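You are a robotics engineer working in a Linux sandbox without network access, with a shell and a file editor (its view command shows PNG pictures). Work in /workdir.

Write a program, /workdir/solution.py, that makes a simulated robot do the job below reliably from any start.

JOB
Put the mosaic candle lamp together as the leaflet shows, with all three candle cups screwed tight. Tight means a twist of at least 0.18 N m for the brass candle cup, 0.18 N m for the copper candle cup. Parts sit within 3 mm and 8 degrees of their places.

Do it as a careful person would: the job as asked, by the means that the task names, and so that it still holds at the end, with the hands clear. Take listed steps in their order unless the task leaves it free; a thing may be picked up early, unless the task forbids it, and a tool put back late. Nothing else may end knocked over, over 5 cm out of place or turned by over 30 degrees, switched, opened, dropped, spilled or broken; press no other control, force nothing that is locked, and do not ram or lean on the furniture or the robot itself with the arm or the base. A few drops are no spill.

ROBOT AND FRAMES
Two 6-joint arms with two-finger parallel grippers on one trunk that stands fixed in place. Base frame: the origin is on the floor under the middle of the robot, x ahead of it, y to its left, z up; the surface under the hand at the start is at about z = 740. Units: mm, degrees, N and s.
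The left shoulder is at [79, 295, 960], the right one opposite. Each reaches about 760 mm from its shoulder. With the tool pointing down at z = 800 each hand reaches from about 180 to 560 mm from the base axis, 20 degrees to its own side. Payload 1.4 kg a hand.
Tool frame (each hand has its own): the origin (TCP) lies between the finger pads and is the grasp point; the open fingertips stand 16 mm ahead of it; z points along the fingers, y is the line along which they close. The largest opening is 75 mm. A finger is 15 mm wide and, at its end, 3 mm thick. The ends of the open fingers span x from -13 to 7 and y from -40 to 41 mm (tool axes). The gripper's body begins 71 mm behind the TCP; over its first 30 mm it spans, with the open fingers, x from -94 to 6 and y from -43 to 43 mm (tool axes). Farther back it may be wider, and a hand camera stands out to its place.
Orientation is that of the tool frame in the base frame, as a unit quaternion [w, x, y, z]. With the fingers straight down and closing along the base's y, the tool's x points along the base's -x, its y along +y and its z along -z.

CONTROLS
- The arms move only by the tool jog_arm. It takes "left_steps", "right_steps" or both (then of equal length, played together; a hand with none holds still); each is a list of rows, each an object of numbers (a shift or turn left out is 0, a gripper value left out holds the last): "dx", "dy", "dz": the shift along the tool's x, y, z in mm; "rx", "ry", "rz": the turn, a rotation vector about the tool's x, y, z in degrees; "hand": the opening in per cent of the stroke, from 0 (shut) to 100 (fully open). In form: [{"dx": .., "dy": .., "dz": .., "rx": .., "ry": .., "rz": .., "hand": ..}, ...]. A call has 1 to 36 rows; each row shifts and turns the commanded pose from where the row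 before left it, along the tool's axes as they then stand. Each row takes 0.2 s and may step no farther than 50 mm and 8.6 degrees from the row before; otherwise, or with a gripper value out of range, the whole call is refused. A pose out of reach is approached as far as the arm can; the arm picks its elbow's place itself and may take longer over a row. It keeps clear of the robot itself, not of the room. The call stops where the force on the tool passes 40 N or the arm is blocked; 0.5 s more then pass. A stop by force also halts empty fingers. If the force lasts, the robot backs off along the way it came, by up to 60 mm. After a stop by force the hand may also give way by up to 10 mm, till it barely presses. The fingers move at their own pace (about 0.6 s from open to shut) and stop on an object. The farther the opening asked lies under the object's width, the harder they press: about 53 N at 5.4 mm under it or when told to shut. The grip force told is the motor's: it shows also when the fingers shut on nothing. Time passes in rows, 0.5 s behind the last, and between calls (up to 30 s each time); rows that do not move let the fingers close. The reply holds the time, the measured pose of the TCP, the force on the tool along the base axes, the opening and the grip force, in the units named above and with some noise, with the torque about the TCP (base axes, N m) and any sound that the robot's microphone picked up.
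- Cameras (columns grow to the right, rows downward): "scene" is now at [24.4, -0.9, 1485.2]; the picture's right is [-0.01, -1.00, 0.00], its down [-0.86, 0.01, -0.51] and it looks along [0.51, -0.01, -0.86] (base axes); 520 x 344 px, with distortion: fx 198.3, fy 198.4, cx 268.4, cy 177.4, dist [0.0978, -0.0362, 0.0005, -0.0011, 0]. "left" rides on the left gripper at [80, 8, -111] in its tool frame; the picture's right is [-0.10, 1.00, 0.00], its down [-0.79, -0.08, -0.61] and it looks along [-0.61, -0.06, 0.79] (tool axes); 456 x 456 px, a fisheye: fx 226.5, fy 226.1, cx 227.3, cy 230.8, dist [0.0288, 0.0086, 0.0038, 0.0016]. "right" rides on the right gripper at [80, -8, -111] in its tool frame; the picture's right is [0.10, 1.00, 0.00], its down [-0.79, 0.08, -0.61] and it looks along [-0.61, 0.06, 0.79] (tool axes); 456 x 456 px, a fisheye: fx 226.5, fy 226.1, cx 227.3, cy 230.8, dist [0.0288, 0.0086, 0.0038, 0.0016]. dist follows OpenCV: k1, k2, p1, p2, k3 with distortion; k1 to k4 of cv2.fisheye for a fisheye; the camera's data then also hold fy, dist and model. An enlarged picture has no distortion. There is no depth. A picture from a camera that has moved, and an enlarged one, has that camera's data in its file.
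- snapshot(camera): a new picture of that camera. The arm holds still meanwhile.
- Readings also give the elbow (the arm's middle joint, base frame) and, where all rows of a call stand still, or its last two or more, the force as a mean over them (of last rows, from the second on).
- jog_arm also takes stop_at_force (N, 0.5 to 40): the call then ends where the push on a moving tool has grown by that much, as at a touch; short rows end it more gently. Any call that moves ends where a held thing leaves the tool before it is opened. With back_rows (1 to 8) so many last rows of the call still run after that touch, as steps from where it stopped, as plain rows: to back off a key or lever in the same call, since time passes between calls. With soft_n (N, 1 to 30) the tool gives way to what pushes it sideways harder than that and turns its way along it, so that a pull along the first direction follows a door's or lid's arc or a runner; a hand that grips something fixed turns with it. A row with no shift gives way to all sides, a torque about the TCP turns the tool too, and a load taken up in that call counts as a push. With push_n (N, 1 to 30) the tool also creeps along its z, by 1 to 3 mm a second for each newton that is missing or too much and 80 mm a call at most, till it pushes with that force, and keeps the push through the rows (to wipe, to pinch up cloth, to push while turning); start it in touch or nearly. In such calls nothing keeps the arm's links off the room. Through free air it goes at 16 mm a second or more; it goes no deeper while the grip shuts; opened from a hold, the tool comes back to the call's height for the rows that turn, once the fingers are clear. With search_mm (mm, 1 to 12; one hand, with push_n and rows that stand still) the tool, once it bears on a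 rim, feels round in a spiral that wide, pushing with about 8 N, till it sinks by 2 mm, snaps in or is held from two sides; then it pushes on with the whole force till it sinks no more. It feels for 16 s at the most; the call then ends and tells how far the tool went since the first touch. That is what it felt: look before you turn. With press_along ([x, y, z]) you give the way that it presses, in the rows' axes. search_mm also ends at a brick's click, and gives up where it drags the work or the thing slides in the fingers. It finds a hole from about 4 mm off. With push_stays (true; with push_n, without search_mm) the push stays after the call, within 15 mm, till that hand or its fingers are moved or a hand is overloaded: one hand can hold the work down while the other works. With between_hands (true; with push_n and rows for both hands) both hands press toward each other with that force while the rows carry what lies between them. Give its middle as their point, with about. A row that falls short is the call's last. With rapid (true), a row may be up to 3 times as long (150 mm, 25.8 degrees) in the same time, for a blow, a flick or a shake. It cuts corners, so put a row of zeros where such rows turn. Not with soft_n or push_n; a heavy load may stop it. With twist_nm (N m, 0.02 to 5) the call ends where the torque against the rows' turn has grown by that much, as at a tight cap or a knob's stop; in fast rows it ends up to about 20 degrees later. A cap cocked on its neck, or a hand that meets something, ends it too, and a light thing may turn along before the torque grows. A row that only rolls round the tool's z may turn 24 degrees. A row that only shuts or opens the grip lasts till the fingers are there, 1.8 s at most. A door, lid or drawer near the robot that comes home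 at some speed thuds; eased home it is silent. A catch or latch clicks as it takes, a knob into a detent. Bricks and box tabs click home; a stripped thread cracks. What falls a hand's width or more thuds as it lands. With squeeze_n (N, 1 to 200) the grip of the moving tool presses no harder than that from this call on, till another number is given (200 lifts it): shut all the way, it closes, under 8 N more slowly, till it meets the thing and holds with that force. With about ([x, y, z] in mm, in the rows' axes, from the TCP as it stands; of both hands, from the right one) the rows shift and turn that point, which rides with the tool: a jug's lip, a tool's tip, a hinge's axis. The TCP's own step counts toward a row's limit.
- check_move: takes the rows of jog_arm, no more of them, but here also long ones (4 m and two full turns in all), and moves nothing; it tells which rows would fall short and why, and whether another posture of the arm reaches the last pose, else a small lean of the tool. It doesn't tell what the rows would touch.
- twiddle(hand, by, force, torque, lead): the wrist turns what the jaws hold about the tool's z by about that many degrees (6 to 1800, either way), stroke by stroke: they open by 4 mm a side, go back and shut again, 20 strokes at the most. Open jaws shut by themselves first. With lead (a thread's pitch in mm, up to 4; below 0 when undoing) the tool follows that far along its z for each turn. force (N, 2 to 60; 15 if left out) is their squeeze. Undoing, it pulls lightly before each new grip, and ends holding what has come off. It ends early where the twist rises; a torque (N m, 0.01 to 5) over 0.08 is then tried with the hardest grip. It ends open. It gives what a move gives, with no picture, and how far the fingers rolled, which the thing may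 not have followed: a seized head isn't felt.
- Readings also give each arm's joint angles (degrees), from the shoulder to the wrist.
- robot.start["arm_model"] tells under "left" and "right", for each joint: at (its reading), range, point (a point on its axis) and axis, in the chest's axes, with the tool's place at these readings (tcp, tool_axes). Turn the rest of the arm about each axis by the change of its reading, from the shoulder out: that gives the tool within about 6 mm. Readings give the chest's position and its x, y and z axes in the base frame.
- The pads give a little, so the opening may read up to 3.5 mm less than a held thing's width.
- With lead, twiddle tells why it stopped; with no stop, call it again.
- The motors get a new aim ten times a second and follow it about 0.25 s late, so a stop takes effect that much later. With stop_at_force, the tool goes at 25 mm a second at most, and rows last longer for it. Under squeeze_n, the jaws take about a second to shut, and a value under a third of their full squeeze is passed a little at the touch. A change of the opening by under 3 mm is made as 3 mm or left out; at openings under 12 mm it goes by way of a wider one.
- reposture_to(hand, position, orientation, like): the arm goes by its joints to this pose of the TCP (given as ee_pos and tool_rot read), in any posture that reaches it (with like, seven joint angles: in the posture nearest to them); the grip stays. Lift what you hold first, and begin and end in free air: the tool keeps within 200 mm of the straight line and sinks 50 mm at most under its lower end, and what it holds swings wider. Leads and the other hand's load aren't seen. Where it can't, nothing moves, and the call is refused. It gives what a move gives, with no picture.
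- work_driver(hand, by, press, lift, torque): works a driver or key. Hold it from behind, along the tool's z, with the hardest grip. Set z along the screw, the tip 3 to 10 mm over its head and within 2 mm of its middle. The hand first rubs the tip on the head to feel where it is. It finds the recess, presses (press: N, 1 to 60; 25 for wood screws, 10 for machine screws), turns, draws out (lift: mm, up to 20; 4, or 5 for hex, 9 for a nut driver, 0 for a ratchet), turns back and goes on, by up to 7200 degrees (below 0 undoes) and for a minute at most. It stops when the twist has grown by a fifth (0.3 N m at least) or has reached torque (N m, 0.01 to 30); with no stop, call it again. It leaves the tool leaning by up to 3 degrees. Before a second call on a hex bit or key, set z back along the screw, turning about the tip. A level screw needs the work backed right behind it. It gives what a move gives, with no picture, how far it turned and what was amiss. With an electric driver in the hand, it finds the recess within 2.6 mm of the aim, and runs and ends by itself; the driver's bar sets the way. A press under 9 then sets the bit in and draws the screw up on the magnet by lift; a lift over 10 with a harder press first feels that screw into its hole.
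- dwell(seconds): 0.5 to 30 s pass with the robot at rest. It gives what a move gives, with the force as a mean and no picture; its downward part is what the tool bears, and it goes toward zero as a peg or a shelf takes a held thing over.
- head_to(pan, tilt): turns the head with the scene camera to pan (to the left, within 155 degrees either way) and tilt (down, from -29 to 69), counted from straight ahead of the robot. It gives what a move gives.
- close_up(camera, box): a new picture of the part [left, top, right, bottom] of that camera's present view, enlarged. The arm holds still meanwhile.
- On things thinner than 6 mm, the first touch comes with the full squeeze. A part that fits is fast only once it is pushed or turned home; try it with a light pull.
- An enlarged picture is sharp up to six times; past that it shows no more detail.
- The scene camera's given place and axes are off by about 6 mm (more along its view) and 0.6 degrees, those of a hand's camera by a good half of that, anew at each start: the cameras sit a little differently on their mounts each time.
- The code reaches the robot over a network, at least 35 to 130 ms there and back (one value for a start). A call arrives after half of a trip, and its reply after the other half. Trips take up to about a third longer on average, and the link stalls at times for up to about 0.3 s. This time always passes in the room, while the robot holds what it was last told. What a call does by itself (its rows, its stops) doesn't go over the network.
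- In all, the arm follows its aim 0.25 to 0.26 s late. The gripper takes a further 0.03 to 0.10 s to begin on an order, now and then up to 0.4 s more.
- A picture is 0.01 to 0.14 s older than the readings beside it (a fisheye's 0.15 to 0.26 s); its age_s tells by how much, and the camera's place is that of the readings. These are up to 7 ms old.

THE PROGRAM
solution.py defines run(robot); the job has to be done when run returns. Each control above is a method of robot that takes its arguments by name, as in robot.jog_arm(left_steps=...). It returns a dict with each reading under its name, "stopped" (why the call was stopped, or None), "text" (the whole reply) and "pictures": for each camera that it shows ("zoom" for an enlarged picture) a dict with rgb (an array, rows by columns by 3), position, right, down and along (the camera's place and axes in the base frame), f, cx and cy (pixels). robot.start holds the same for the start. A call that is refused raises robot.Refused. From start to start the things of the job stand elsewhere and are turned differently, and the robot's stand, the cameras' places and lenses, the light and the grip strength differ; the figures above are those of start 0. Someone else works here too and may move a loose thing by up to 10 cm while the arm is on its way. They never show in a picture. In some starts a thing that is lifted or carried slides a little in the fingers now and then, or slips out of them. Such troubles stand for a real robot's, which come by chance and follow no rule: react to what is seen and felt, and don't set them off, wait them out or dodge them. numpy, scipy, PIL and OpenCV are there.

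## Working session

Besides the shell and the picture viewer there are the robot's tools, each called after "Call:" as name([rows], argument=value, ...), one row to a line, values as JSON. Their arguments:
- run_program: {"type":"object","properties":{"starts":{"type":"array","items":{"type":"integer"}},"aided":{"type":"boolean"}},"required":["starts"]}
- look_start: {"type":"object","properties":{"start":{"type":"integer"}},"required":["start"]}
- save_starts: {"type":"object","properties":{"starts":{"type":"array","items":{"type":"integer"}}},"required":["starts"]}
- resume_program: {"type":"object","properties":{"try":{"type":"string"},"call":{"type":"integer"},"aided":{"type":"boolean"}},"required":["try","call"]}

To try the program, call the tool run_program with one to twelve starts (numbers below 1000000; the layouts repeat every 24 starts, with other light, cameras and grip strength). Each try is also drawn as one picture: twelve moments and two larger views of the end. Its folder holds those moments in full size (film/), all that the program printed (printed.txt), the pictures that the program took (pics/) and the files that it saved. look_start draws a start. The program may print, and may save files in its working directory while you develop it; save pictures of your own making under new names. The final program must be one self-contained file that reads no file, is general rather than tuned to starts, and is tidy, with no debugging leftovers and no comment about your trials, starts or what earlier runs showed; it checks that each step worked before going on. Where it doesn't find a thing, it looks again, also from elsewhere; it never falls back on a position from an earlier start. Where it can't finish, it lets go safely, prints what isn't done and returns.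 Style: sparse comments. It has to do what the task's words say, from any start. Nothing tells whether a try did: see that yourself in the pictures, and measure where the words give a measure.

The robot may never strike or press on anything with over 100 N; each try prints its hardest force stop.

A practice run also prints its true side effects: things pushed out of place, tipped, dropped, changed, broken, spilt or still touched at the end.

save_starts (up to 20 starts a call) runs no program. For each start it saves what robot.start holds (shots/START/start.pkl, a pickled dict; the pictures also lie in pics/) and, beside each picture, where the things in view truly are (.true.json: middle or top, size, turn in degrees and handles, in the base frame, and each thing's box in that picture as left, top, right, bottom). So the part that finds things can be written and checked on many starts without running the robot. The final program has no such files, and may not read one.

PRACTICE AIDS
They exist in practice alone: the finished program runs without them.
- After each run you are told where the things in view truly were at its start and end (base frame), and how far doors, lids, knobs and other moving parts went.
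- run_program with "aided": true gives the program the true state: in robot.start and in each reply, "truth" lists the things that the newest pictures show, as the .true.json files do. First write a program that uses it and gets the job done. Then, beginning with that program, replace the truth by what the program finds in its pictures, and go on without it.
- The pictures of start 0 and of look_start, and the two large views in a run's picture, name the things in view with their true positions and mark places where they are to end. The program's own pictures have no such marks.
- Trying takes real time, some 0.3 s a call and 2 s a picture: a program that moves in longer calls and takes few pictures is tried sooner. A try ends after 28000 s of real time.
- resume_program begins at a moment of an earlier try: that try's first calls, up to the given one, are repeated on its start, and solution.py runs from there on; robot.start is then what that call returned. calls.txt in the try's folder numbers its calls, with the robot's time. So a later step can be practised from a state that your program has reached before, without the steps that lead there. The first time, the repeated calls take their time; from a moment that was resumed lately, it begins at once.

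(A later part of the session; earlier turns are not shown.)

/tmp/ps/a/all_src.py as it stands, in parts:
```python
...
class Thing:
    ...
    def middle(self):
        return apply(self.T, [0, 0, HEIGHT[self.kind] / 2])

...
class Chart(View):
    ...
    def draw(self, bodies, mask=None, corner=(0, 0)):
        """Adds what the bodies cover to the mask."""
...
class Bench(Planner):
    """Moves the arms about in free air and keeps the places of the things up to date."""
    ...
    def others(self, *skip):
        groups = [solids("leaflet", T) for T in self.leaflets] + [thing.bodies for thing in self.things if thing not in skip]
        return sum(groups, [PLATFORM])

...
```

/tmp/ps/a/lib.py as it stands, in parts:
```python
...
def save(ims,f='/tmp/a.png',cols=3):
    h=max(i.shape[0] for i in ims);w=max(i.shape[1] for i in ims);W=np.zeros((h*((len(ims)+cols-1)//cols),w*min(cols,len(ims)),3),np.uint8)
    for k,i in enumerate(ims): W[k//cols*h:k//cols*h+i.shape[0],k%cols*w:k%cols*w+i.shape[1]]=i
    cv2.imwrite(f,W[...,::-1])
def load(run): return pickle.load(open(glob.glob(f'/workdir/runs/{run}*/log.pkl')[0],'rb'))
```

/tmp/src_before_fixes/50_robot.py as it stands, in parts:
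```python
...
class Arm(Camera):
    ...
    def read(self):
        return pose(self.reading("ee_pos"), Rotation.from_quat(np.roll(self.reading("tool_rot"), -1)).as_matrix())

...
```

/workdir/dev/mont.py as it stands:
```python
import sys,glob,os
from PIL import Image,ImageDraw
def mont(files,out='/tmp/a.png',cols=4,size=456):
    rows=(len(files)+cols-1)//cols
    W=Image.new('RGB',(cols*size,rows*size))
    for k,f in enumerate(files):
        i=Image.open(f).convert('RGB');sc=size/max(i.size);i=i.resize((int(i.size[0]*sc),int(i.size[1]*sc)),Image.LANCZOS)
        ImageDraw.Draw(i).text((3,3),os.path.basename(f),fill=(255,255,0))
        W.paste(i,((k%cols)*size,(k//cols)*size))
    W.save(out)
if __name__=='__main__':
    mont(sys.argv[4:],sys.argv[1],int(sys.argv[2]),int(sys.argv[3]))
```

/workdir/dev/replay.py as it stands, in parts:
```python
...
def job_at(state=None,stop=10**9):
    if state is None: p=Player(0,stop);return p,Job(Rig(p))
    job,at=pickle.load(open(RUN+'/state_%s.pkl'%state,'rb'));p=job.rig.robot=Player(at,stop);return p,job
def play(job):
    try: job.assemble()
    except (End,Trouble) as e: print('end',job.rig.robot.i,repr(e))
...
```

```bash
cd /workdir; cat dev/trace_.py; ls runs/035_start23 runs/035_start47; grep -E "TROUBLE|CRASH|GAVE|DONE|STOP|SURVEY|KEYED" runs/035_start23/notes.txt | grep -v "it sank and" | cut -c1-170
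```

```text
from exp import *
import lib
def wrap_method(cls,name,after):
    f=getattr(cls,name)
    def g(self,*a,**k):
        r=f(self,*a,**k);after(self,r,*a,**k);return r
    setattr(cls,name,g)
STATE=dict(n=0,tap=None,pics=True)
def calls(): return len(STATE['tap'].log)-1+STATE.get('base',0)
_init=Fit.__init__
def fit_init(self,views,bodies,pivot,prior,search=0,fixed=(),moving=(),start=HERE):
    _init(self,views,bodies,pivot,prior,search,fixed,moving,start)
    if isinstance(views[0],Chart): return
    fr=sys._getframe(1)
    while fr.f_code.co_name in('__init__','<listcomp>'): fr=fr.f_back
    who=fr.f_code.co_name;th=fr.f_locals.get('thing','')
    STATE['n']+=1;tag='%04d_%d_%s'%(calls(),STATE['n'],who)
    say('  fit',tag,th,'m%.2f'%self.match,'n',self.count,'s%.0f'%search,tw(twist(self.M,self.pivot)))
    if STATE['pics'] and who!='square_rod':
        os.makedirs('fits',exist_ok=True)
        im=draw(views[0],moved(self.M,bodies),list(fixed)+moved(self.M,moving),sc=1.5);cv2.imwrite('fits/'+tag+'.jpg',im[...,::-1],[1,80])
Fit.__init__=fit_init
_lower=Arm.lower
def lower(self,goal,*a,**k):
    rec=[];sh=self.shift
    def shift(A,B,**o):
        z=self.tool[2,3];r=sh(A,B,**o);rec.append('%.1f/%.1f'%((A-B)[2,3],z-self.tool[2,3]));return r
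    self.shift=shift
    try: r=_lower(self,goal,*a,**k)
    finally: del self.shift
    say('  lower',calls(),' '.join(rec),'left %.1f'%r,'miss',tw(twist(self.tool@inv(goal),goal[:3,3])),'F',self.reading('wrist_force'));return r
Arm.lower=lower
def tl(T): return '%d/%d'%(deg(heading(-T[:3,0])),-deg(np.arcsin(T[2,0])))
def truth_of(thing):
    tr=[t for t in STATE['tap'].truth or [] if kind_of(t['name'])==thing.kind]
    if not tr: return None
    t=min(tr,key=lambda t:norm(np.array(t['centre'])-thing.middle));return np.round(np.array(t['centre'])-thing.middle,1),t['yaw'],t['tilt']
def before(cls,name,fn):
    f=getattr(cls,name)
    def g(self,*a,**k):
        fn(self,*a,**k);return f(self,*a,**k)
    setattr(cls,name,g)
before(Hands,'take',lambda s,t,m:say('TAKE',calls(),t,t.middle.round(),m.arm.name,tl(t.T@m.hold),'>',tl(m.place if m.place.ndim==2 else m.place[-1]),m.goal[:3,3].round(),'w',m.grip.width,'cost %.0f'%m.cost))
wrap_method(Hands,'take',lambda s,r,t,m:say('  took','gap',m.arm.gap,'truth',truth_of(t)))
wrap_method(Hands,'set_down',lambda s,r,t,m:say('  set',t,'truth',truth_of(t)))
wrap_method(Bench,'in_hand',lambda s,r,a:say('  seat',r,'gap',a.gap,'mid',apply(a.load.seat,[0,0,HEIGHT[a.load.kind]/2]),'lean %.1f'%lean(a.load.T)))
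wrap_method(Bench,'survey',lambda s,r:say('SURVEY',calls(),len(s.things),'missing',[str(t) for t in s.missing]))
_ti=Trouble.__init__
Trouble.__init__=lambda s,*a:(_ti(s,*a),say('TROUBLE',calls(),*a))[0]
wrap_method(Job,'key_bar',lambda s,r,*a:say('  KEYED',calls(),r[1],deg(heading(s.foot.T[:3,0])),truth_of(s.foot)))
def checkpoint(job,name):
    rig=job.rig;tap=rig.robot;rig.robot=None;pickle.dump((job,calls()),open(f'state_{name}.pkl','wb'));rig.robot=tap;say('CHECKPOINT',name,'call',calls())
def begin(robot,path=None,pics=True):
    tap=STATE['tap']=Tap(robot);STATE['pics']=pics
    if path is None: return tap,None
    job,STATE['base']=pickle.load(open(path,'rb'));job.rig.robot=tap;job.__dict__.setdefault('stale',False);[a.__dict__.setdefault('way_out',(0,75)) for a in job.rig.arms];return tap,job
def _seek(s,r,a): say('  seek',calls(),[l for l in s.rig.reply['text'].split('\n') if 'first touch' in l or 'felt' in l],'gap',a.gap)
wrap_method(Job,'seek',_seek)
wrap_method(Bench,'square_rod',lambda s,r,*a:say('  square',calls(),a,deg(heading(s.foot.T[:3,0])),truth_of(s.foot)))
def lamp_truth(job):
    tr=STATE['tap'].truth or [];f=[t for t in tr if 'foot' in t['name']]
    if f: say('  LAMP',f[0]['centre'],f[0]['yaw'],f[0]['tilt'],[(kind_of(t['name']),*np.round(np.array(t['centre'])-[*f[0]['centre'][:2],740],1).tolist(),t['tilt']) for t in tr if t['centre'][2]>775 and norm(np.array(t['centre'][:2])-f[0]['centre'][:2])<115 and t is not f[0]])
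def _slide(s,t,m): STATE['mark']=len(STATE['tap'].log)
def _slid(s,r,t,m):
    h=m.arm.name;L=[r for n,a,r in STATE['tap'].log[STATE['mark']:] if n=='jog_arm' and r[h+'_grip_force']>5]
    if L:
        T0=tool_of(L[0],h);say('  slid',' | '.join('z%.0f t%.0f F%.0f,%.0f'%((tool_of(r,h)-T0)[2,3],lean(tool_of(r,h)@inv(T0)),np.hypot(*r[h+'_wrist_force'][:2]),r[h+'_wrist_force'][2]) for r in L[::2]),'goal',m.goal[:2,3],deg(heading(m.goal[:3,0])),'is',t.T[:2,3],truth_of(t))
before(Hands,'slide',_slide);wrap_method(Hands,'slide',_slid)
def _insp(s,r,arm,t,side,z): say('  inspect',calls(),t,None if r[0] is None else (r[1][:3,3].round(1),round(float(lean(r[1])),1)))
wrap_method(Job,'inspect',_insp)
def _tight(s,r,arm,T):
    L=STATE['tap'].log[-(int(r[1]-8)//5+2):];say('  tighten',r,[x[2][arm.name+'_ft_torque'][2] for x in L],apply(inv(arm.tool),T[:3,3]).round(1))
wrap_method(Job,'tighten',_tight)
def _roll(s,r,T,by,*a,**k):
    if by>60: say('  stroke',by,'Mz',s.reading('ft_torque')[2],apply(inv(s.tool),T[:3,3]).round(1),'gap',s.gap,s.reading('grip_force'))
wrap_method(Arm,'roll',_roll)
_adv=Job.advance
def advance(job):
    import traceback
    try: _adv(job)
    except Trouble: raise
    except Exception: say('CRASH',traceback.format_exc());raise
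    lamp_truth(job);name='%02d%s'%(job.done,'u%d'%len(job.uncalibrated) if not job.foot.fitted else 's' if job.slack_cup else '')
    say('TIME',job.rig.reply['time']);checkpoint(job,name)
Job.advance=advance
def finish(tap,job):
    try: job.assemble();say('DONE')
    except Trouble as t: say('GAVE UP',t)
    finally:
        try: job.withdraw();lamp_truth(job)
        finally: tap.save()
runs/035_start23:
calls.txt
film
film.png
fits
log.pkl
notes.txt
pics
printed.txt
solution.py
state_00.pkl
state_00u0.pkl
state_00u1.pkl
state_00u2.pkl
state_01.pkl
state_02.pkl
state_03.pkl
state_04.pkl
state_05.pkl
state_06.pkl
state_07.pkl
state_07s.pkl
state_08.pkl

runs/035_start47:
calls.txt
film
film.png
fits
log.pkl
notes.txt
pics
printed.txt
solution.py
state_00.pkl
state_00u0.pkl
state_00u1.pkl
state_00u2.pkl
state_01.pkl
state_02.pkl
state_03.pkl
state_04.pkl
state_05.pkl
state_06.pkl
state_07.pkl
state_07s.pkl
state_08.pkl
state_08s.pkl
state_09.pkl
state_09s.pkl
state_10.pkl
state_11.pkl
state_12.pkl
state_13.pkl
state_14.pkl
state_15.pkl
state_16.pkl
SURVEY 22 17 missing []
TROUBLE 61 the brass foot is not where it was
SURVEY 71 17 missing []
TROUBLE 238 something has been moved
SURVEY 249 17 missing []
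   STOP 321 jog_arm stopped in row 6 (left hand): the held thing left the tool; the commanded pose is now the measured one
TROUBLE 321 the brass bar has slipped
SURVEY 331 17 missing []
TROUBLE 901 the brass cup is not where it was
SURVEY 941 16 missing ['brass cup']
TROUBLE 941 no brass cup is to be seen
SURVEY 980 16 missing ['brass cup']
TROUBLE 980 no brass cup is to be seen
SURVEY 1019 16 missing ['brass cup']
TROUBLE 1019 no brass cup is to be seen
SURVEY 1058 16 missing ['brass cup']
TROUBLE 1058 no brass cup is to be seen
SURVEY 1097 16 missing ['brass cup']
TROUBLE 1097 no brass cup is to be seen
SURVEY 1136 16 missing ['brass cup']
TROUBLE 1136 no brass cup is to be seen
SURVEY 1175 16 missing ['brass cup']
TROUBLE 1175 no brass cup is to be seen
SURVEY 1214 16 missing ['brass cup']
TROUBLE 1214 no brass cup is to be seen
SURVEY 1253 16 missing ['brass cup']
TROUBLE 1253 no brass cup is to be seen
SURVEY 1292 16 missing ['brass cup']
TROUBLE 1292 no brass cup is to be seen
SURVEY 1331 16 missing ['brass cup']
TROUBLE 1331 no brass cup is to be seen
SURVEY 1370 16 missing ['brass cup']
TROUBLE 1370 no brass cup is to be seen
SURVEY 1409 16 missing ['brass cup']
TROUBLE 1409 no brass cup is to be seen
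SURVEY 1448 16 missing ['brass cup']
TROUBLE 1448 no brass cup is to be seen
SURVEY 1487 16 missing ['brass cup']
TROUBLE 1487 no brass cup is to be seen
GAVE UP no brass cup is to be seen
```

```bash
cd /workdir; grep -n "TROUBLE 901" -B16 runs/035_start23/notes.txt | cut -c1-200; ls runs/035_start23/fits | grep -E "^0(89|90)"; echo; grep -n "TROUBLE 813" -B16 runs/035_start47/notes.txt | cut -c1-200; cat dev/exp.py dev/lib.py
```

```text
615-  LAMP [311.0, -28.0, 826.0] -176.0 0 [('bell', 1.0, 0.0, 45.0, 0), ('ball', 0.0, 1.0, 80.0, 0), ('bar', 0.0, 0.0, 114.0, 0), ('column', 0.0, 0.0, 136.0, 0), ('pan', 2.0, 95.0, 120.0, 0), ('pan', 
616-TIME 1284.0
617-CHECKPOINT 08 call 896
618-TAKE 896 brass cup [ 645. -339.  754.] right -18/52 > 92/52 [ 441. -157.  753.] w 27 cost 29
619-  fit 0899_408_facing_right brass cup m0.00 n 188 s8 [0. 0. 0. 0. 0. 0.]
620-  fit 0899_409_facing_right brass cup m0.00 n 215 s8 [0. 0. 0. 0. 0. 0.]
621-  fit 0900_410_<genexpr> brass cup m0.00 n 173 s10 [0. 0. 0. 0. 0. 0.]
622-  fit 0900_411_<genexpr> brass cup m0.00 n 173 s10 [0. 0. 0. 0. 0. 0.]
623-  fit 0900_412_<genexpr> brass cup m0.00 n 173 s10 [0. 0. 0. 0. 0. 0.]
624-  fit 0900_413_<genexpr> brass cup m0.00 n 173 s10 [0. 0. 0. 0. 0. 0.]
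625-  fit 0900_414_<genexpr> brass cup m0.00 n 173 s10 [0. 0. 0. 0. 0. 0.]
626-  fit 0901_415_<genexpr> brass cup m0.00 n 105 s25 [0. 0. 0. 0. 0. 0.]
627-  fit 0901_416_<genexpr> brass cup m0.00 n 105 s25 [ 0.  0.  0. -0.  0. -0.]
628-  fit 0901_417_<genexpr> brass cup m0.00 n 105 s25 [ 0.  0.  0.  0.  0. -0.]
629-  fit 0901_418_<genexpr> brass cup m0.00 n 105 s25 [0. 0. 0. 0. 0. 0.]
630-  fit 0901_419_<genexpr> brass cup m0.04 n 102 s25 [ 9.01  8.63  0.29  0.   -0.    4.39]
631:TROUBLE 901 the brass cup is not where it was
0890_393_<genexpr>.jpg
0891_394_inspect.jpg
0891_395_inspect.jpg
0891_396_inspect.jpg
0891_397_inspect.jpg
0891_398_inspect.jpg
0891_399_inspect.jpg
0891_400_inspect.jpg
0891_401_inspect.jpg
0891_402_inspect.jpg
0891_403_<genexpr>.jpg
0891_404_<genexpr>.jpg
0891_405_<genexpr>.jpg
0891_406_<genexpr>.jpg
0891_407_<genexpr>.jpg
0899_408_facing_right.jpg
0899_409_facing_right.jpg
0900_410_<genexpr>.jpg
0900_411_<genexpr>.jpg
0900_412_<genexpr>.jpg
0900_413_<genexpr>.jpg
0900_414_<genexpr>.jpg
0901_415_<genexpr>.jpg
0901_416_<genexpr>.jpg
0901_417_<genexpr>.jpg
0901_418_<genexpr>.jpg
0901_419_<genexpr>.jpg

589-  LAMP [306.0, -29.0, 826.0] -178.0 0 [('bell', 0.0, 1.0, 45.0, 0), ('ball', -1.0, 1.0, 80.0, 0), ('bar', 0.0, 0.0, 114.0, 0), ('column', 0.0, 0.0, 136.0, 0), ('pan', 2.0, 95.0, 120.0, 0), ('pan',
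590-TIME 1202.1
591-CHECKPOINT 08 call 808
592-TAKE 808 brass cup [ 653. -336.  754.] right -20/52 > 94/52 [ 461. -137.  753.] w 27 cost 28
593-  fit 0811_398_facing_right brass cup m0.00 n 179 s8 [-0.11 -0.3  -0.   -0.   -0.    0.11]
594-  fit 0811_399_facing_right brass cup m0.00 n 205 s8 [ 0.13  0.39  0.01 -0.   -0.    1.19]
595-  fit 0812_400_<genexpr> brass cup m0.00 n 169 s9 [-0.08 -0.08 -0.03 -0.    0.   -0.17]
596-  fit 0812_401_<genexpr> brass cup m0.00 n 169 s9 [-0.08 -0.08 -0.03 -0.    0.   -0.17]
597-  fit 0812_402_<genexpr> brass cup m0.00 n 169 s9 [-0.08 -0.08 -0.03 -0.    0.   -0.17]
598-  fit 0812_403_<genexpr> brass cup m0.00 n 169 s9 [-0.08 -0.08 -0.03 -0.    0.   -0.17]
599-  fit 0812_404_<genexpr> brass cup m0.00 n 169 s9 [-0.08 -0.08 -0.03 -0.    0.   -0.17]
600-  fit 0813_405_<genexpr> brass cup m0.00 n 105 s25 [-0.12  0.93 -0.01  0.   -0.    0.37]
601-  fit 0813_406_<genexpr> brass cup m0.00 n 105 s25 [ 0.21  0.19  0.01  0.   -0.    0.66]
602-  fit 0813_407_<genexpr> brass cup m0.04 n 102 s25 [10.88  9.08  0.33  0.   -0.    3.81]
603-  fit 0813_408_<genexpr> brass cup m0.04 n 102 s25 [11.2   8.71  0.34  0.   -0.    3.68]
604-  fit 0813_409_<genexpr> brass cup m0.04 n 102 s25 [10.85  9.12  0.33  0.   -0.    3.82]
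605:TROUBLE 813 the brass cup is not where it was
from lib import *
import json,time
class Tap:
    def __init__(s,robot): s.robot=robot;s.times=[];s.t0=time.time();s.start=robot.start;s.Refused=robot.Refused;s.log=[('start',{},robot.start)];s.truth=robot.start.get('truth')
    def __getattr__(s,n):
        def f(**k):
            t0=time.time();r=getattr(s.robot,n)(**k);s.times.append((n,time.time()-t0));s.log.append((n,k,{**r,'pictures':{c:{a:b for a,b in v.items() if a!='rgb'} for c,v in r.get('pictures',{}).items()}}));s.truth=r.get('truth') or s.truth
            if r.get('stopped'): say('   STOP',len(s.log)-1,n,r['stopped'])
            return r
        return f
    def save(s): say('TIMES total %.0f cpu %.0f'%(time.time()-s.t0,time.process_time()),{n:(sum(m==n for m,t in s.times),round(sum(t for m,t in s.times if m==n))) for n in dict(s.times)});pickle.dump(s.log,open('log.pkl','wb'))
def say(*a):
    with open('notes.txt','a') as f: print(*a,file=f)
def things_from_truth(rig,truth):
    out=[]
    for t in truth:
        k=kind_of(t['name']);seat=HERE;x=[*t['centre'][:2],rad(t['yaw'])]
        if k=='cup': seat=up(13.5)@spin(1,rad(88))@up(-17)
        th=Thing(rig.belief,k,t['name'].split()[0],x,seat,(.6,.6,.02));out.append(th)
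    return out
def tw(v): return np.r_[v[:3],deg(v[3:])].round(2)
def show(name,views,bodies,M=HERE,others=()):
    save([draw(v,moved(M,bodies),others,sc=1.5) for v in views],name+'.png')
def freeze(rig,th,name='state'):
    tap=rig.robot;rig.robot=None;pickle.dump((rig,th),open(name+'.pkl','wb'));rig.robot=tap;say('FROZEN',name,'at call',len(tap.log)-1)
def thaw(tap,path):
    rig,th=pickle.load(open(path,'rb'));rig.robot=tap;return rig,th
class X:
    def __init__(s,rig,th): s.rig,s.th,s.b,s.tap=rig,th,rig.belief,rig.robot
    def near(s,kind,p=(0,0)): return min([t for t in s.th if t.kind==kind],key=lambda t:norm(t.T[:2,3]-p))
    def look(s,arm,t,name,search=0,bodies=None,pts=None,pivot=None,learn=True):
        v=arm.close_up(t.corners(search+4) if pts is None else pts);B=bodies or t.bodies
        oth=[x for o in s.th if o is not t and (bodies is None or o.carrier is not t) for x in o.bodies]
        f=sight(s.b,[v],t,B,t.middle if pivot is None else pivot,oth,search);show(name,[v],B,f.M,oth)
        say('look',name,'%.2f'%f.match,tw(f.lesson[2]),'sd',tw(np.sqrt(np.diag(f.cov))))
        if f.match>.4 and learn: s.b.learn(*f.lesson)
        return f
    def held(s,arm,t,name,sd=(2,2,2,.03,.03,.03)):
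        v=arm.close_up(t.corners(5));f=Fit([v],t.bodies,t.middle,sd,4);show(name,[v],t.bodies,f.M);say('held',name,'%.2f'%f.match,tw(twist(f.M,t.middle)))
        if f.match>.4: t.seat=inv(arm.tool)@f.M@t.T
    def go(s,arm,T):
        q,room=arm.solve(T);assert room>1,(room,deg(q));arm.sweep([q])
    def truth(s,k): return [(t['centre'],t['yaw'],t['tilt']) for t in s.tap.truth if k in t['name']]
    def state(s,arm,T,tag=''): say(tag,'miss',tw(twist(arm.tool@inv(T),T[:3,3])),'F',arm.reading('wrist_force'),arm.reading('ft_torque'),'gap',arm.gap)
import glob,pickle,os,sys
_file=os.path.join(os.path.dirname(os.path.abspath(__file__)),'all_src.py')
if os.path.exists(_file): _src=open(_file).read()
else:
    _src=''.join(open(f).read() for f in sorted(glob.glob('/workdir/src/*.py')));_file='/tmp/all_src.py';open(_file,'w').write(_src)
exec(compile(_src,_file,'exec'))
np.set_printoptions(precision=2,suppress=True,linewidth=170)
def kind_of(n): return [k for k in ('pan','ball','bell','column','cup','candle','shade','foot','bar') if k in n and 'leaflet' not in n].__add__([None])[0]
def tool_of(r,h):
    w,x,y,z=r[h+'_tool_rot'];return pose(r[h+'_ee_pos'],Rotation.from_quat([x,y,z,w]).as_matrix())
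def true_pose(t):
    k=kind_of(t['name']);T=pose([*t['centre'][:2],740.])@spin(2,rad(t['yaw']))
    return T
def draw(v,bodies,others=(),sc=2,im=None,col=(255,0,255)):
    if im is None: im=cv2.resize(v.rgb,None,fx=sc,fy=sc,interpolation=cv2.INTER_CUBIC)
    E=outline(v,bodies,others)
    for u in v.project(E[:,:3]): cv2.circle(im,tuple(np.round(((u+.5)*sc-.5)*16).astype(int)),16,col,-1,cv2.LINE_AA,4)
    return im
def moved(M,B): return [(s,M@T) for s,T in B]
def crop(im,u,n=640):
    x=int(np.clip(u[0]-n/2,0,max(0,im.shape[1]-n)));y=int(np.clip(u[1]-n/2,0,max(0,im.shape[0]-n)));return im[y:y+n,x:x+n]
def save(ims,f='/tmp/a.png',cols=3):
    h=max(i.shape[0] for i in ims);w=max(i.shape[1] for i in ims);W=np.zeros((h*((len(ims)+cols-1)//cols),w*min(cols,len(ims)),3),np.uint8)
    for k,i in enumerate(ims): W[k//cols*h:k//cols*h+i.shape[0],k%cols*w:k%cols*w+i.shape[1]]=i
    cv2.imwrite(f,W[...,::-1])
def load(run): return pickle.load(open(glob.glob(f'/workdir/runs/{run}*/log.pkl')[0],'rb'))
```

```bash
cd /workdir; cat dev/chart_of.py; grep -n "cup" runs/035_start23/notes.txt | grep -E "TAKE|took|set " | cut -c1-200; python3 - <<'E'
import pickle,json
L=pickle.load(open('runs/035_start23/log.pkl','rb'))
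for i in (0,22,71,249,331,895,941):
    for j in range(i,max(-1,i-30),-1):
        t=L[j][2].get('truth')
        if t:
            print(i,j,[(x['name'],x['centre']) for x in t if 'cup' in x['name']]);break
E
cat shots/23/*scene*.true.json 2>/dev/null | head -c 3000; ls shots | head -50
```

```text
"""Draws the survey chart of a run with the current source."""
import sys,re,glob,os,pickle,json
sys.path.insert(0,'/workdir/dev')
from lib import *
RUN=glob.glob('/workdir/runs/%s*'%sys.argv[1])[0]
src=open('/workdir/dev/replay.py').read()
exec(src[src.index('class End'):])
p,job=job_at(None,10**6)
g=Bench.gather
def gather(s,chart,region):
    g(s,chart,region)
    im=chart.rgb.copy()
    for m,c in((s.top,(0,255,0)),(chart.solid,(255,255,0)),(chart.draw(s.others()),(255,0,255))):
        cv2.drawContours(im,cv2.findContours(m.astype(np.uint8),cv2.RETR_LIST,cv2.CHAIN_APPROX_NONE)[0],-1,c,1)
    save([im],'/tmp/a.png');print([(str(t),t.middle[:2].round()) for t in s.things],[str(t) for t in s.missing],[(T[:2,3].round(),deg(heading(T[:3,0])).round()) for T in s.leaflets]);raise End
Bench.gather=gather
play(job)
412:TAKE 753 brass cup [ 241. -289.  754.] left -91/44 > 80/-43 [420. 140. 740.] w 27 cost 20
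440:  set brass cup truth (array([4.2, 1.4, 0. ]), 81.0, 0)
441:TAKE 792 brass cup [420. 139. 757.] left 70/0 > 53/0 [300.  67. 858.] w 28 cost 11
618:TAKE 896 brass cup [ 645. -339.  754.] right -18/52 > 92/52 [ 441. -157.  753.] w 27 cost 29
0 0 [('brass candle cup', [174.0, -469.0, 754.0]), ('brass candle cup', [247.0, -287.0, 754.0]), ('copper candle cup', [186.0, -563.0, 754.0])]
22 22 [('brass candle cup', [174.0, -469.0, 754.0]), ('brass candle cup', [247.0, -287.0, 754.0])]
71 71 [('brass candle cup', [174.0, -469.0, 754.0]), ('brass candle cup', [247.0, -287.0, 754.0])]
249 249 [('brass candle cup', [174.0, -469.0, 754.0]), ('brass candle cup', [247.0, -287.0, 754.0])]
331 331 [('brass candle cup', [174.0, -469.0, 754.0]), ('brass candle cup', [247.0, -287.0, 754.0])]
895 895 [('brass candle cup', [174.0, -469.0, 754.0]), ('brass candle cup', [313.0, 67.0, 875.0])]
941 941 [('brass candle cup', [174.0, -469.0, 754.0]), ('brass candle cup', [313.0, 67.0, 875.0]), ('copper candle cup', [186.0, -563.0, 754.0])]
0
1
10
11
119
12
13
14
143
15
16
167
17
18
19
191
2
20
21
215
22
23
239
263
287
3
311
335
359
383
4
407
431
455
47
479
5
503
527
551
6
7
71
8
9
95
```

```bash
cd /workdir; python3 dev/chart_of.py 035_start23
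```

```text
[('red shade', array([ 325., -382.])), ('brass column', array([ 638., -342.])), ('brass pan', array([448.,  31.])), ('brass pan', array([ 601., -177.])), ('brass pan', array([723.,  74.])), ('blue shade', array([ 328., -542.])), ('brass foot', array([ 484., -260.])), ('painted ball', array([ 379., -125.])), ('blue shade', array([ 493., -498.])), ('white candle', array([ 348., -456.])), ('brass bell', array([ 272., -212.])), ('brass cup', array([ 241., -293.])), ('brass bar', array([674.,   3.])), ('white candle', array([ 430., -719.])), ('copper cup', array([ 178., -571.]))] ['brass cup', 'white candle'] [(array([ 862., -181.]), np.float64(-48.0))]
end 11 End()
```

View /tmp/a.png

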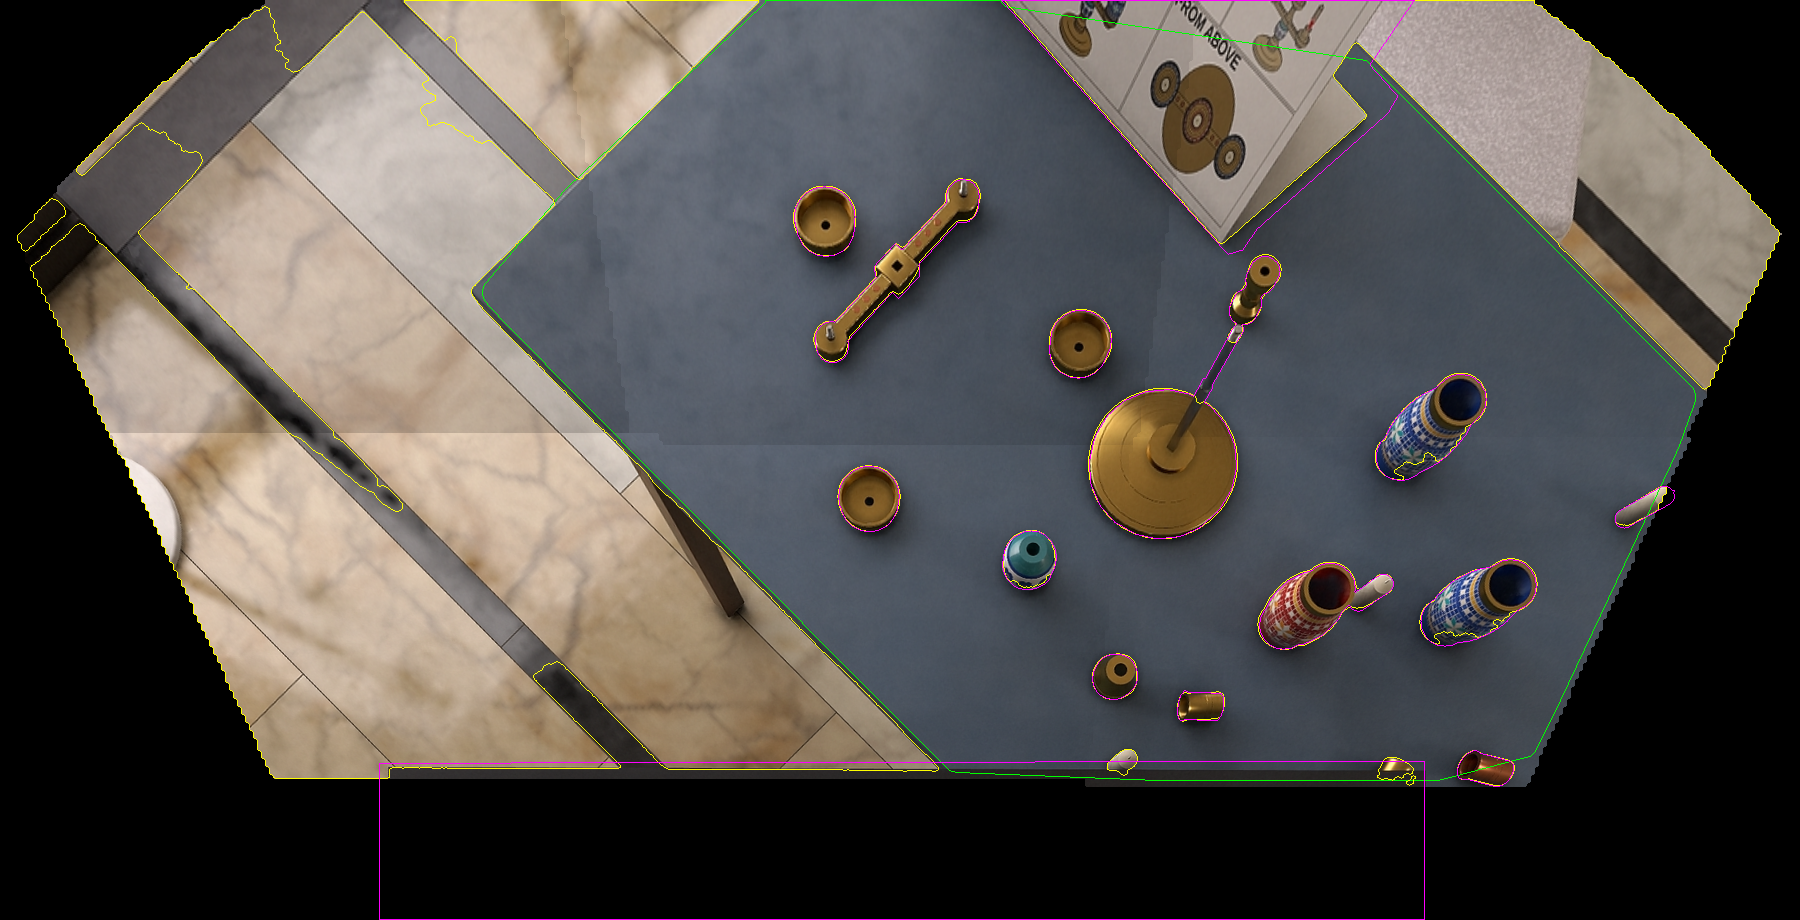

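```bash
cd /workdir; cat dev/replay.py dev/pics.py; sed -n 1,24p runs/035_start23/calls.txt | cut -c1-160; sed -n 900,945p runs/035_start23/calls.txt | cut -c1-120
```

```text
"""Replays a run offline with the run's own snapshot of the source."""
import sys,re,glob,os,pickle
RUN=glob.glob('/workdir/runs/%s*'%sys.argv[1])[0]
SNAP=re.search(r"insert\(0,'(.*)'\)",open(RUN+'/solution.py').read())[1]
sys.path.insert(0,SNAP)
from lib import *
import lib
class End(BaseException): pass
class Player:
    class Refused(Exception): pass
    def __init__(s,at=0,stop=10**9):
        s.log=pickle.load(open(RUN+'/log.pkl','rb'));s.i=at;s.stop=stop;s.start=s.log[0][2]
        files=sorted((f for f in glob.glob(RUN+'/pics/*.png') if not os.path.basename(f).startswith('000')),key=lambda f:int(os.path.basename(f).split('_')[0]))
        idx=[i for i,x in enumerate(s.log) if i and x[2].get('pictures')];assert len(idx)==len(files),(len(idx),len(files));s.file=dict(zip(idx,files))
    def reply(s,i):
        r=dict(s.log[i][2]);r['pictures']={c:{**v,'rgb':cv2.imread(s.file[i])[...,::-1].copy()} for c,v in r.get('pictures',{}).items()};return r
    def __getattr__(s,n):
        def f(**k):
            s.i+=1
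            if s.i>=min(len(s.log),s.stop): raise End
            assert s.log[s.i][0]==n,(s.i,n,s.log[s.i][0])
            return s.reply(s.i)
        return f
def job_at(state=None,stop=10**9):
    if state is None: p=Player(0,stop);return p,Job(Rig(p))
    job,at=pickle.load(open(RUN+'/state_%s.pkl'%state,'rb'));p=job.rig.robot=Player(at,stop);return p,job
def play(job):
    try: job.assemble()
    except (End,Trouble) as e: print('end',job.rig.robot.i,repr(e))
def tw(v): return np.r_[v[:3],deg(v[3:])].round(2)
"""pics.py RUN t0 t1 [cols size]: montage of the pictures taken in that time"""
import glob,os,sys
R=glob.glob('/workdir/runs/%s*'%sys.argv[1])[0];a,b=float(sys.argv[2]),float(sys.argv[3])
L=[l.split() for l in open(R+'/calls.txt') if l[0].isdigit()]
P=[l for l in L if l[3] in('close_up','snapshot')]
F=sorted((f for f in glob.glob(R+'/pics/*.png') if not os.path.basename(f).startswith('000')),key=lambda f:int(os.path.basename(f).split('_')[0]))
S=[f for l,f in zip(P,F) if a<float(l[1])<b]
print([(l[0],l[1],os.path.basename(f)[:4]) for l,f in zip(P,F) if a<float(l[1])<b])
os.system('python3 /workdir/dev/mont.py /tmp/m.png %s '%(' '.join(sys.argv[4:6]) or '6 300')+' '.join(S[:36]))
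1 5.9 s jog_arm
2 9.0 s jog_arm
3 10.5 s head_to
4 11.6 s dwell
5 11.7 s snapshot
6 11.9 s close_up
7 12.0 s close_up
8 12.1 s close_up
9 12.3 s close_up
10 12.4 s close_up
11 12.5 s close_up
12 30.0 s jog_arm
13 30.1 s snapshot
14 35.3 s jog_arm
15 39.6 s jog_arm
16 39.7 s snapshot
17 45.7 s jog_arm
18 48.8 s jog_arm
19 49.0 s snapshot
20 52.4 s jog_arm
21 55.5 s jog_arm
22 55.7 s snapshot
23 60.0 s jog_arm
24 65.8 s jog_arm
900 1302.7 s close_up
901 1303.2 s close_up
902 1304.9 s jog_arm
903 1309.8 s jog_arm
904 1310.9 s head_to
905 1312.0 s dwell
906 1312.2 s snapshot
907 1312.3 s close_up
908 1312.4 s close_up
909 1312.5 s close_up
910 1312.7 s close_up
911 1312.8 s close_up
912 1312.9 s close_up
913 1318.0 s jog_arm
914 1318.1 s snapshot
915 1322.8 s jog_arm
916 1326.9 s jog_arm
917 1327.0 s snapshot
918 1331.8 s jog_arm
919 1334.9 s jog_arm
920 1335.0 s snapshot
921 1338.6 s jog_arm
922 1341.7 s jog_arm
923 1341.8 s snapshot
924 1345.4 s jog_arm
925 1349.5 s jog_arm
926 1349.6 s snapshot
927 1354.6 s jog_arm
928 1358.7 s jog_arm
929 1358.8 s snapshot
930 1363.6 s jog_arm
931 1369.0 s jog_arm
932 1369.2 s snapshot
933 1375.2 s jog_arm
934 1380.5 s jog_arm
935 1380.7 s snapshot
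936 1386.5 s jog_arm
937 1389.0 s jog_arm
938 1389.2 s snapshot
939 1392.2 s jog_arm
940 1394.7 s jog_arm
941 1394.8 s snapshot
942 1397.7 s jog_arm
943 1398.8 s head_to
944 1399.9 s dwell
945 1400.1 s snapshot
```

```bash
cd /workdir; cat > dev/survey_of.py <<'E'
"""survey_of.py RUN [STATE] [own]: draws every chart of the next survey (current source) to /tmp/s_K.png."""
import sys,re,glob,os,pickle,json
if 'own' not in sys.argv:
    sys.path.insert(0,'/workdir/dev')
    from lib import *
    RUN=glob.glob('/workdir/runs/%s*'%sys.argv[1])[0]
    src=open('/workdir/dev/replay.py').read()
    exec(src[src.index('class End'):])
else: exec(open('/workdir/dev/replay.py').read())
st=sys.argv[2] if len(sys.argv)>2 and sys.argv[2] not in('-','own') else None
p,job=job_at(st,10**6)
g=Bench.gather;K=[0];os.system('rm -f /tmp/s_*.png')
def gather(s,chart,region,*a):
    before=list(s.things);known=chart.draw(s.others())
    g(s,chart,region,*a)
    im=chart.rgb.copy()
    for m,c in((region,(0,255,0)),(chart.solid,(255,255,0)),(known,(255,0,255)),(chart.draw([b for t in s.things if t not in before for b in t.bodies]),(0,255,255))):
        cv2.drawContours(im,cv2.findContours(m.astype(np.uint8),cv2.RETR_LIST,cv2.CHAIN_APPROX_NONE)[0],-1,c,1)
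    r,c=np.nonzero(chart.valid);im=im[r.min():r.max(),c.min():c.max()]
    save([im],'/tmp/s_%d.png'%K[0]);print(K[0],p.i,chart.eye.round(),[(str(t),t.middle[:2].round()) for t in s.things if t not in before],[str(t) for t in s.missing]);K[0]+=1
Bench.gather=gather
sv=Bench.survey
def survey(s): sv(s);raise End
Bench.survey=survey
play(job)
E
python3 dev/survey_of.py 035_start23; python3 dev/mont.py /tmp/m.png 2 800 /tmp/s_[1-4].png
```

```text
0 11 [  27.   -3. 1485.] [('red shade', array([ 325., -382.])), ('brass column', array([ 638., -342.])), ('brass pan', array([448.,  31.])), ('brass pan', array([ 601., -177.])), ('brass pan', array([723.,  74.])), ('blue shade', array([ 328., -542.])), ('brass foot', array([ 484., -260.])), ('painted ball', array([ 379., -125.])), ('blue shade', array([ 493., -498.])), ('white candle', array([ 348., -456.])), ('brass bell', array([ 272., -212.])), ('brass cup', array([ 241., -293.])), ('brass bar', array([674.,   3.])), ('white candle', array([ 430., -719.])), ('copper cup', array([ 178., -571.]))] ['brass cup', 'white candle']
1 13 [ 367.  237. 1108.] [] ['brass cup', 'white candle']
2 16 [ 367. -234. 1109.] [('brass cup', array([ 626., -325.]))] ['white candle']
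3 19 [ 228.  337. 1074.] [] ['white candle']
4 22 [ 229. -337. 1074.] [('white candle', array([ 184., -191.]))] []
end 22 End()
```

View /tmp/m.png

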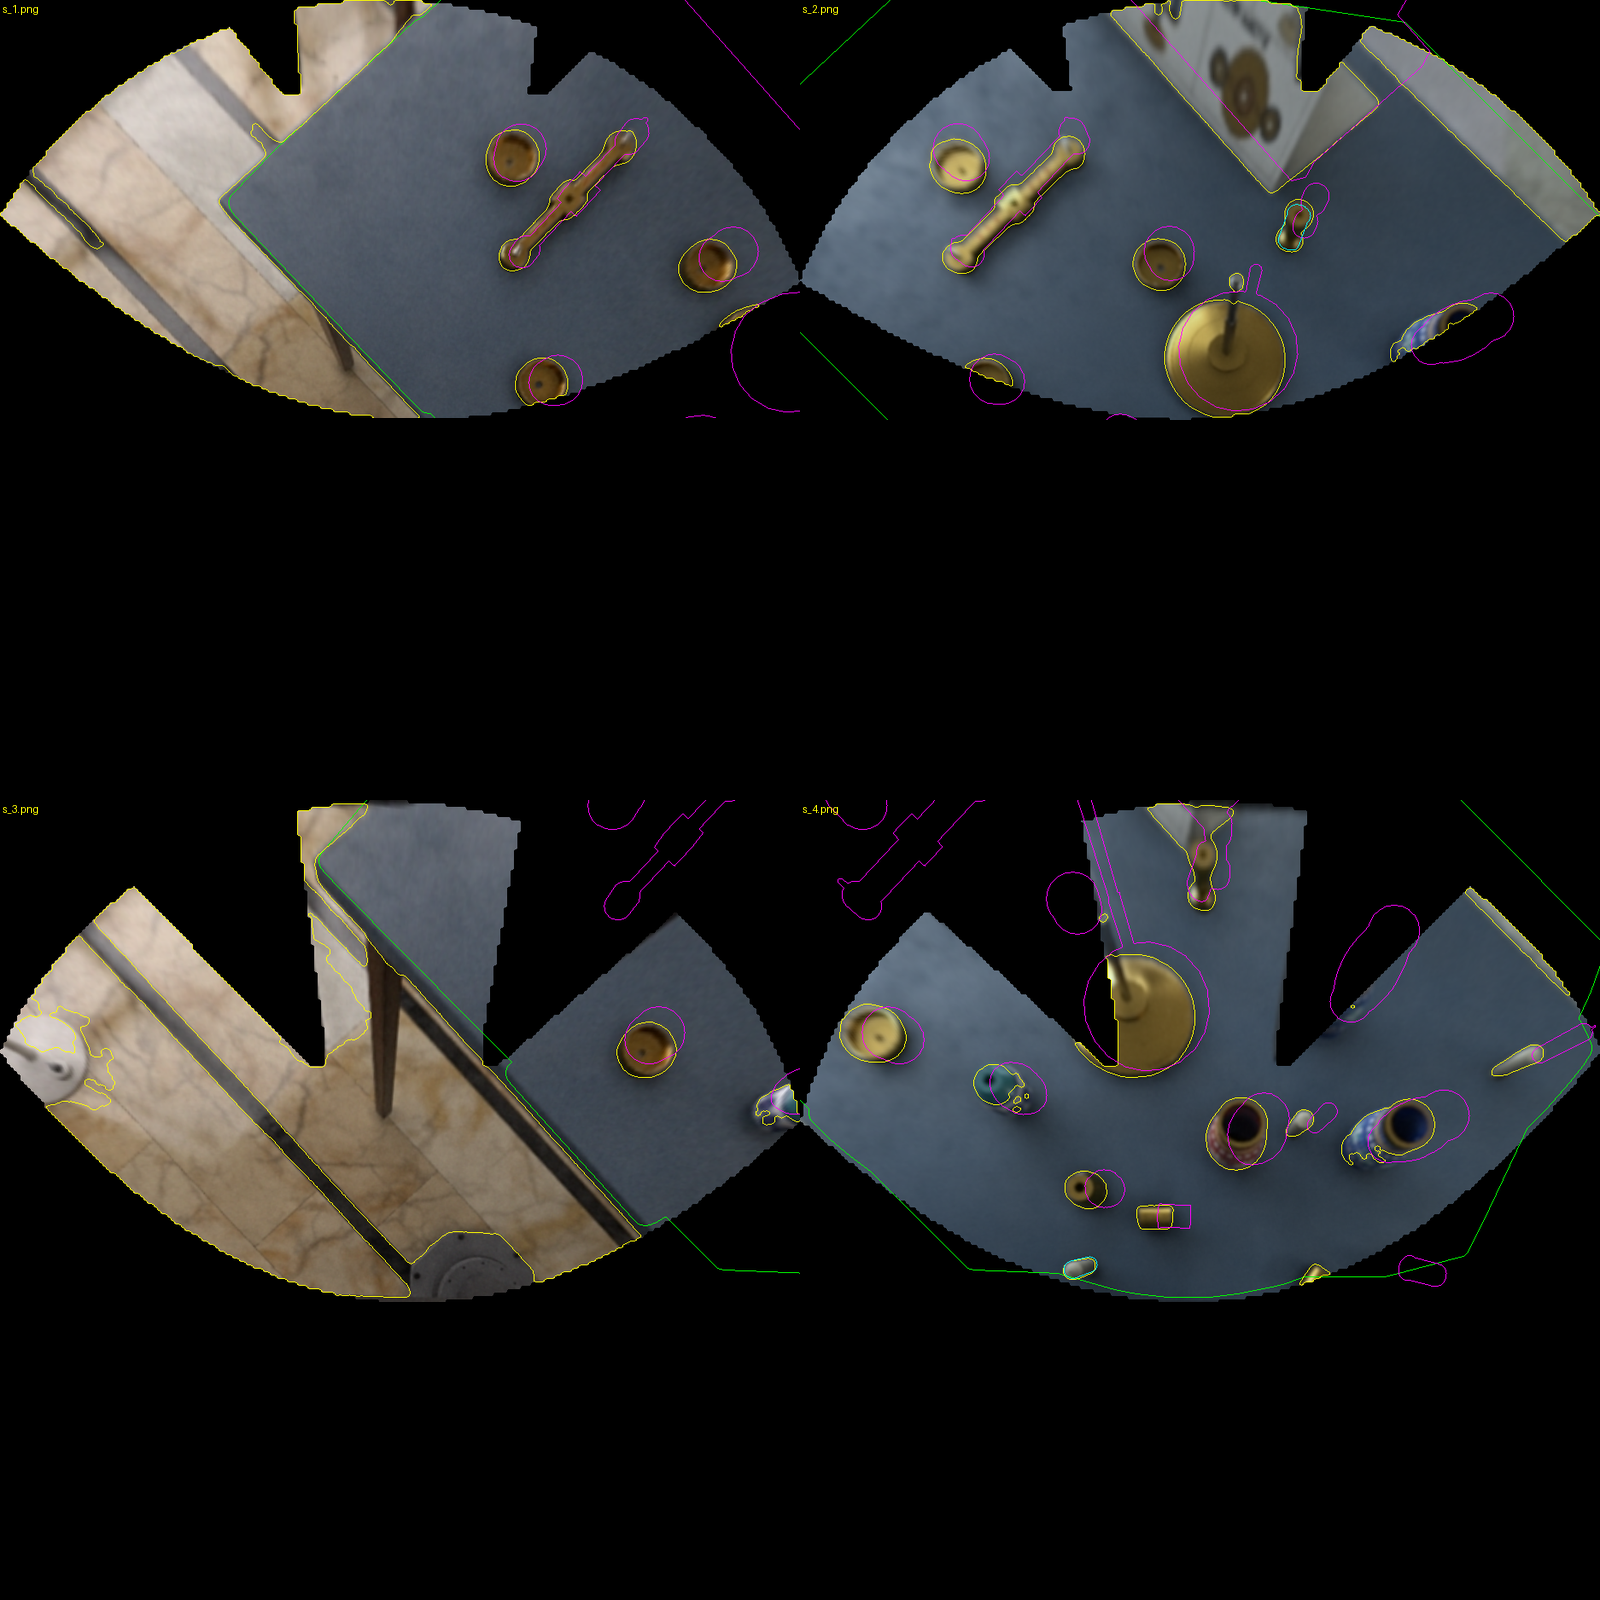

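```bash
cd /workdir; python3 dev/survey_of.py 035_start23 08; python3 dev/mont.py /tmp/m.png 3 600 /tmp/s_{2,4,6,8,10,0}.png
```

```text
end 1489 End()Traceback (most recent call last):
  File "/workdir/dev/mont.py", line 12, in <module>
    mont(sys.argv[4:],sys.argv[1],int(sys.argv[2]),int(sys.argv[3]))
    ~~~~^^^^^^^^^^^^^^^^^^^^^^^^^^^^^^^^^^^^^^^^^^^^^^^^^^^^^^^^^^^^
  File "/workdir/dev/mont.py", line 7, in mont
    i=Image.open(f).convert('RGB');sc=size/max(i.size);i=i.resize((int(i.size[0]*sc),int(i.size[1]*sc)),Image.LANCZOS)
      ~~~~~~~~~~^^^
    fp = builtins.open(filename, "rb")
FileNotFoundError: [Errno 2] No such file or directory: '/tmp/s_2.png'
```

```bash
cd /workdir; python3 dev/survey_of.py 035_start23 07s; python3 dev/mont.py /tmp/m.png 3 600 /tmp/s_{2,4,6,8,10,0}.png
```

```text
0 912 [  30.    1. 1484.] [] ['brass cup']
1 914 [ 367.  239. 1112.] [] ['brass cup']
2 917 [ 363. -241. 1108.] [] ['brass cup']
3 920 [ 228.  340. 1074.] [] ['brass cup']
4 923 [ 225. -338. 1078.] [] ['brass cup']
5 926 [ 230.  140. 1072.] [] ['brass cup']
6 929 [ 227. -143. 1076.] [] ['brass cup']
7 932 [ 459.  158. 1056.] [] ['brass cup']
8 935 [ 459. -161. 1053.] [] ['brass cup']
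9 938 [ 192.  482. 1070.] [] ['brass cup']
10 941 [ 189. -479. 1071.] [] ['brass cup']
end 941 End()
```

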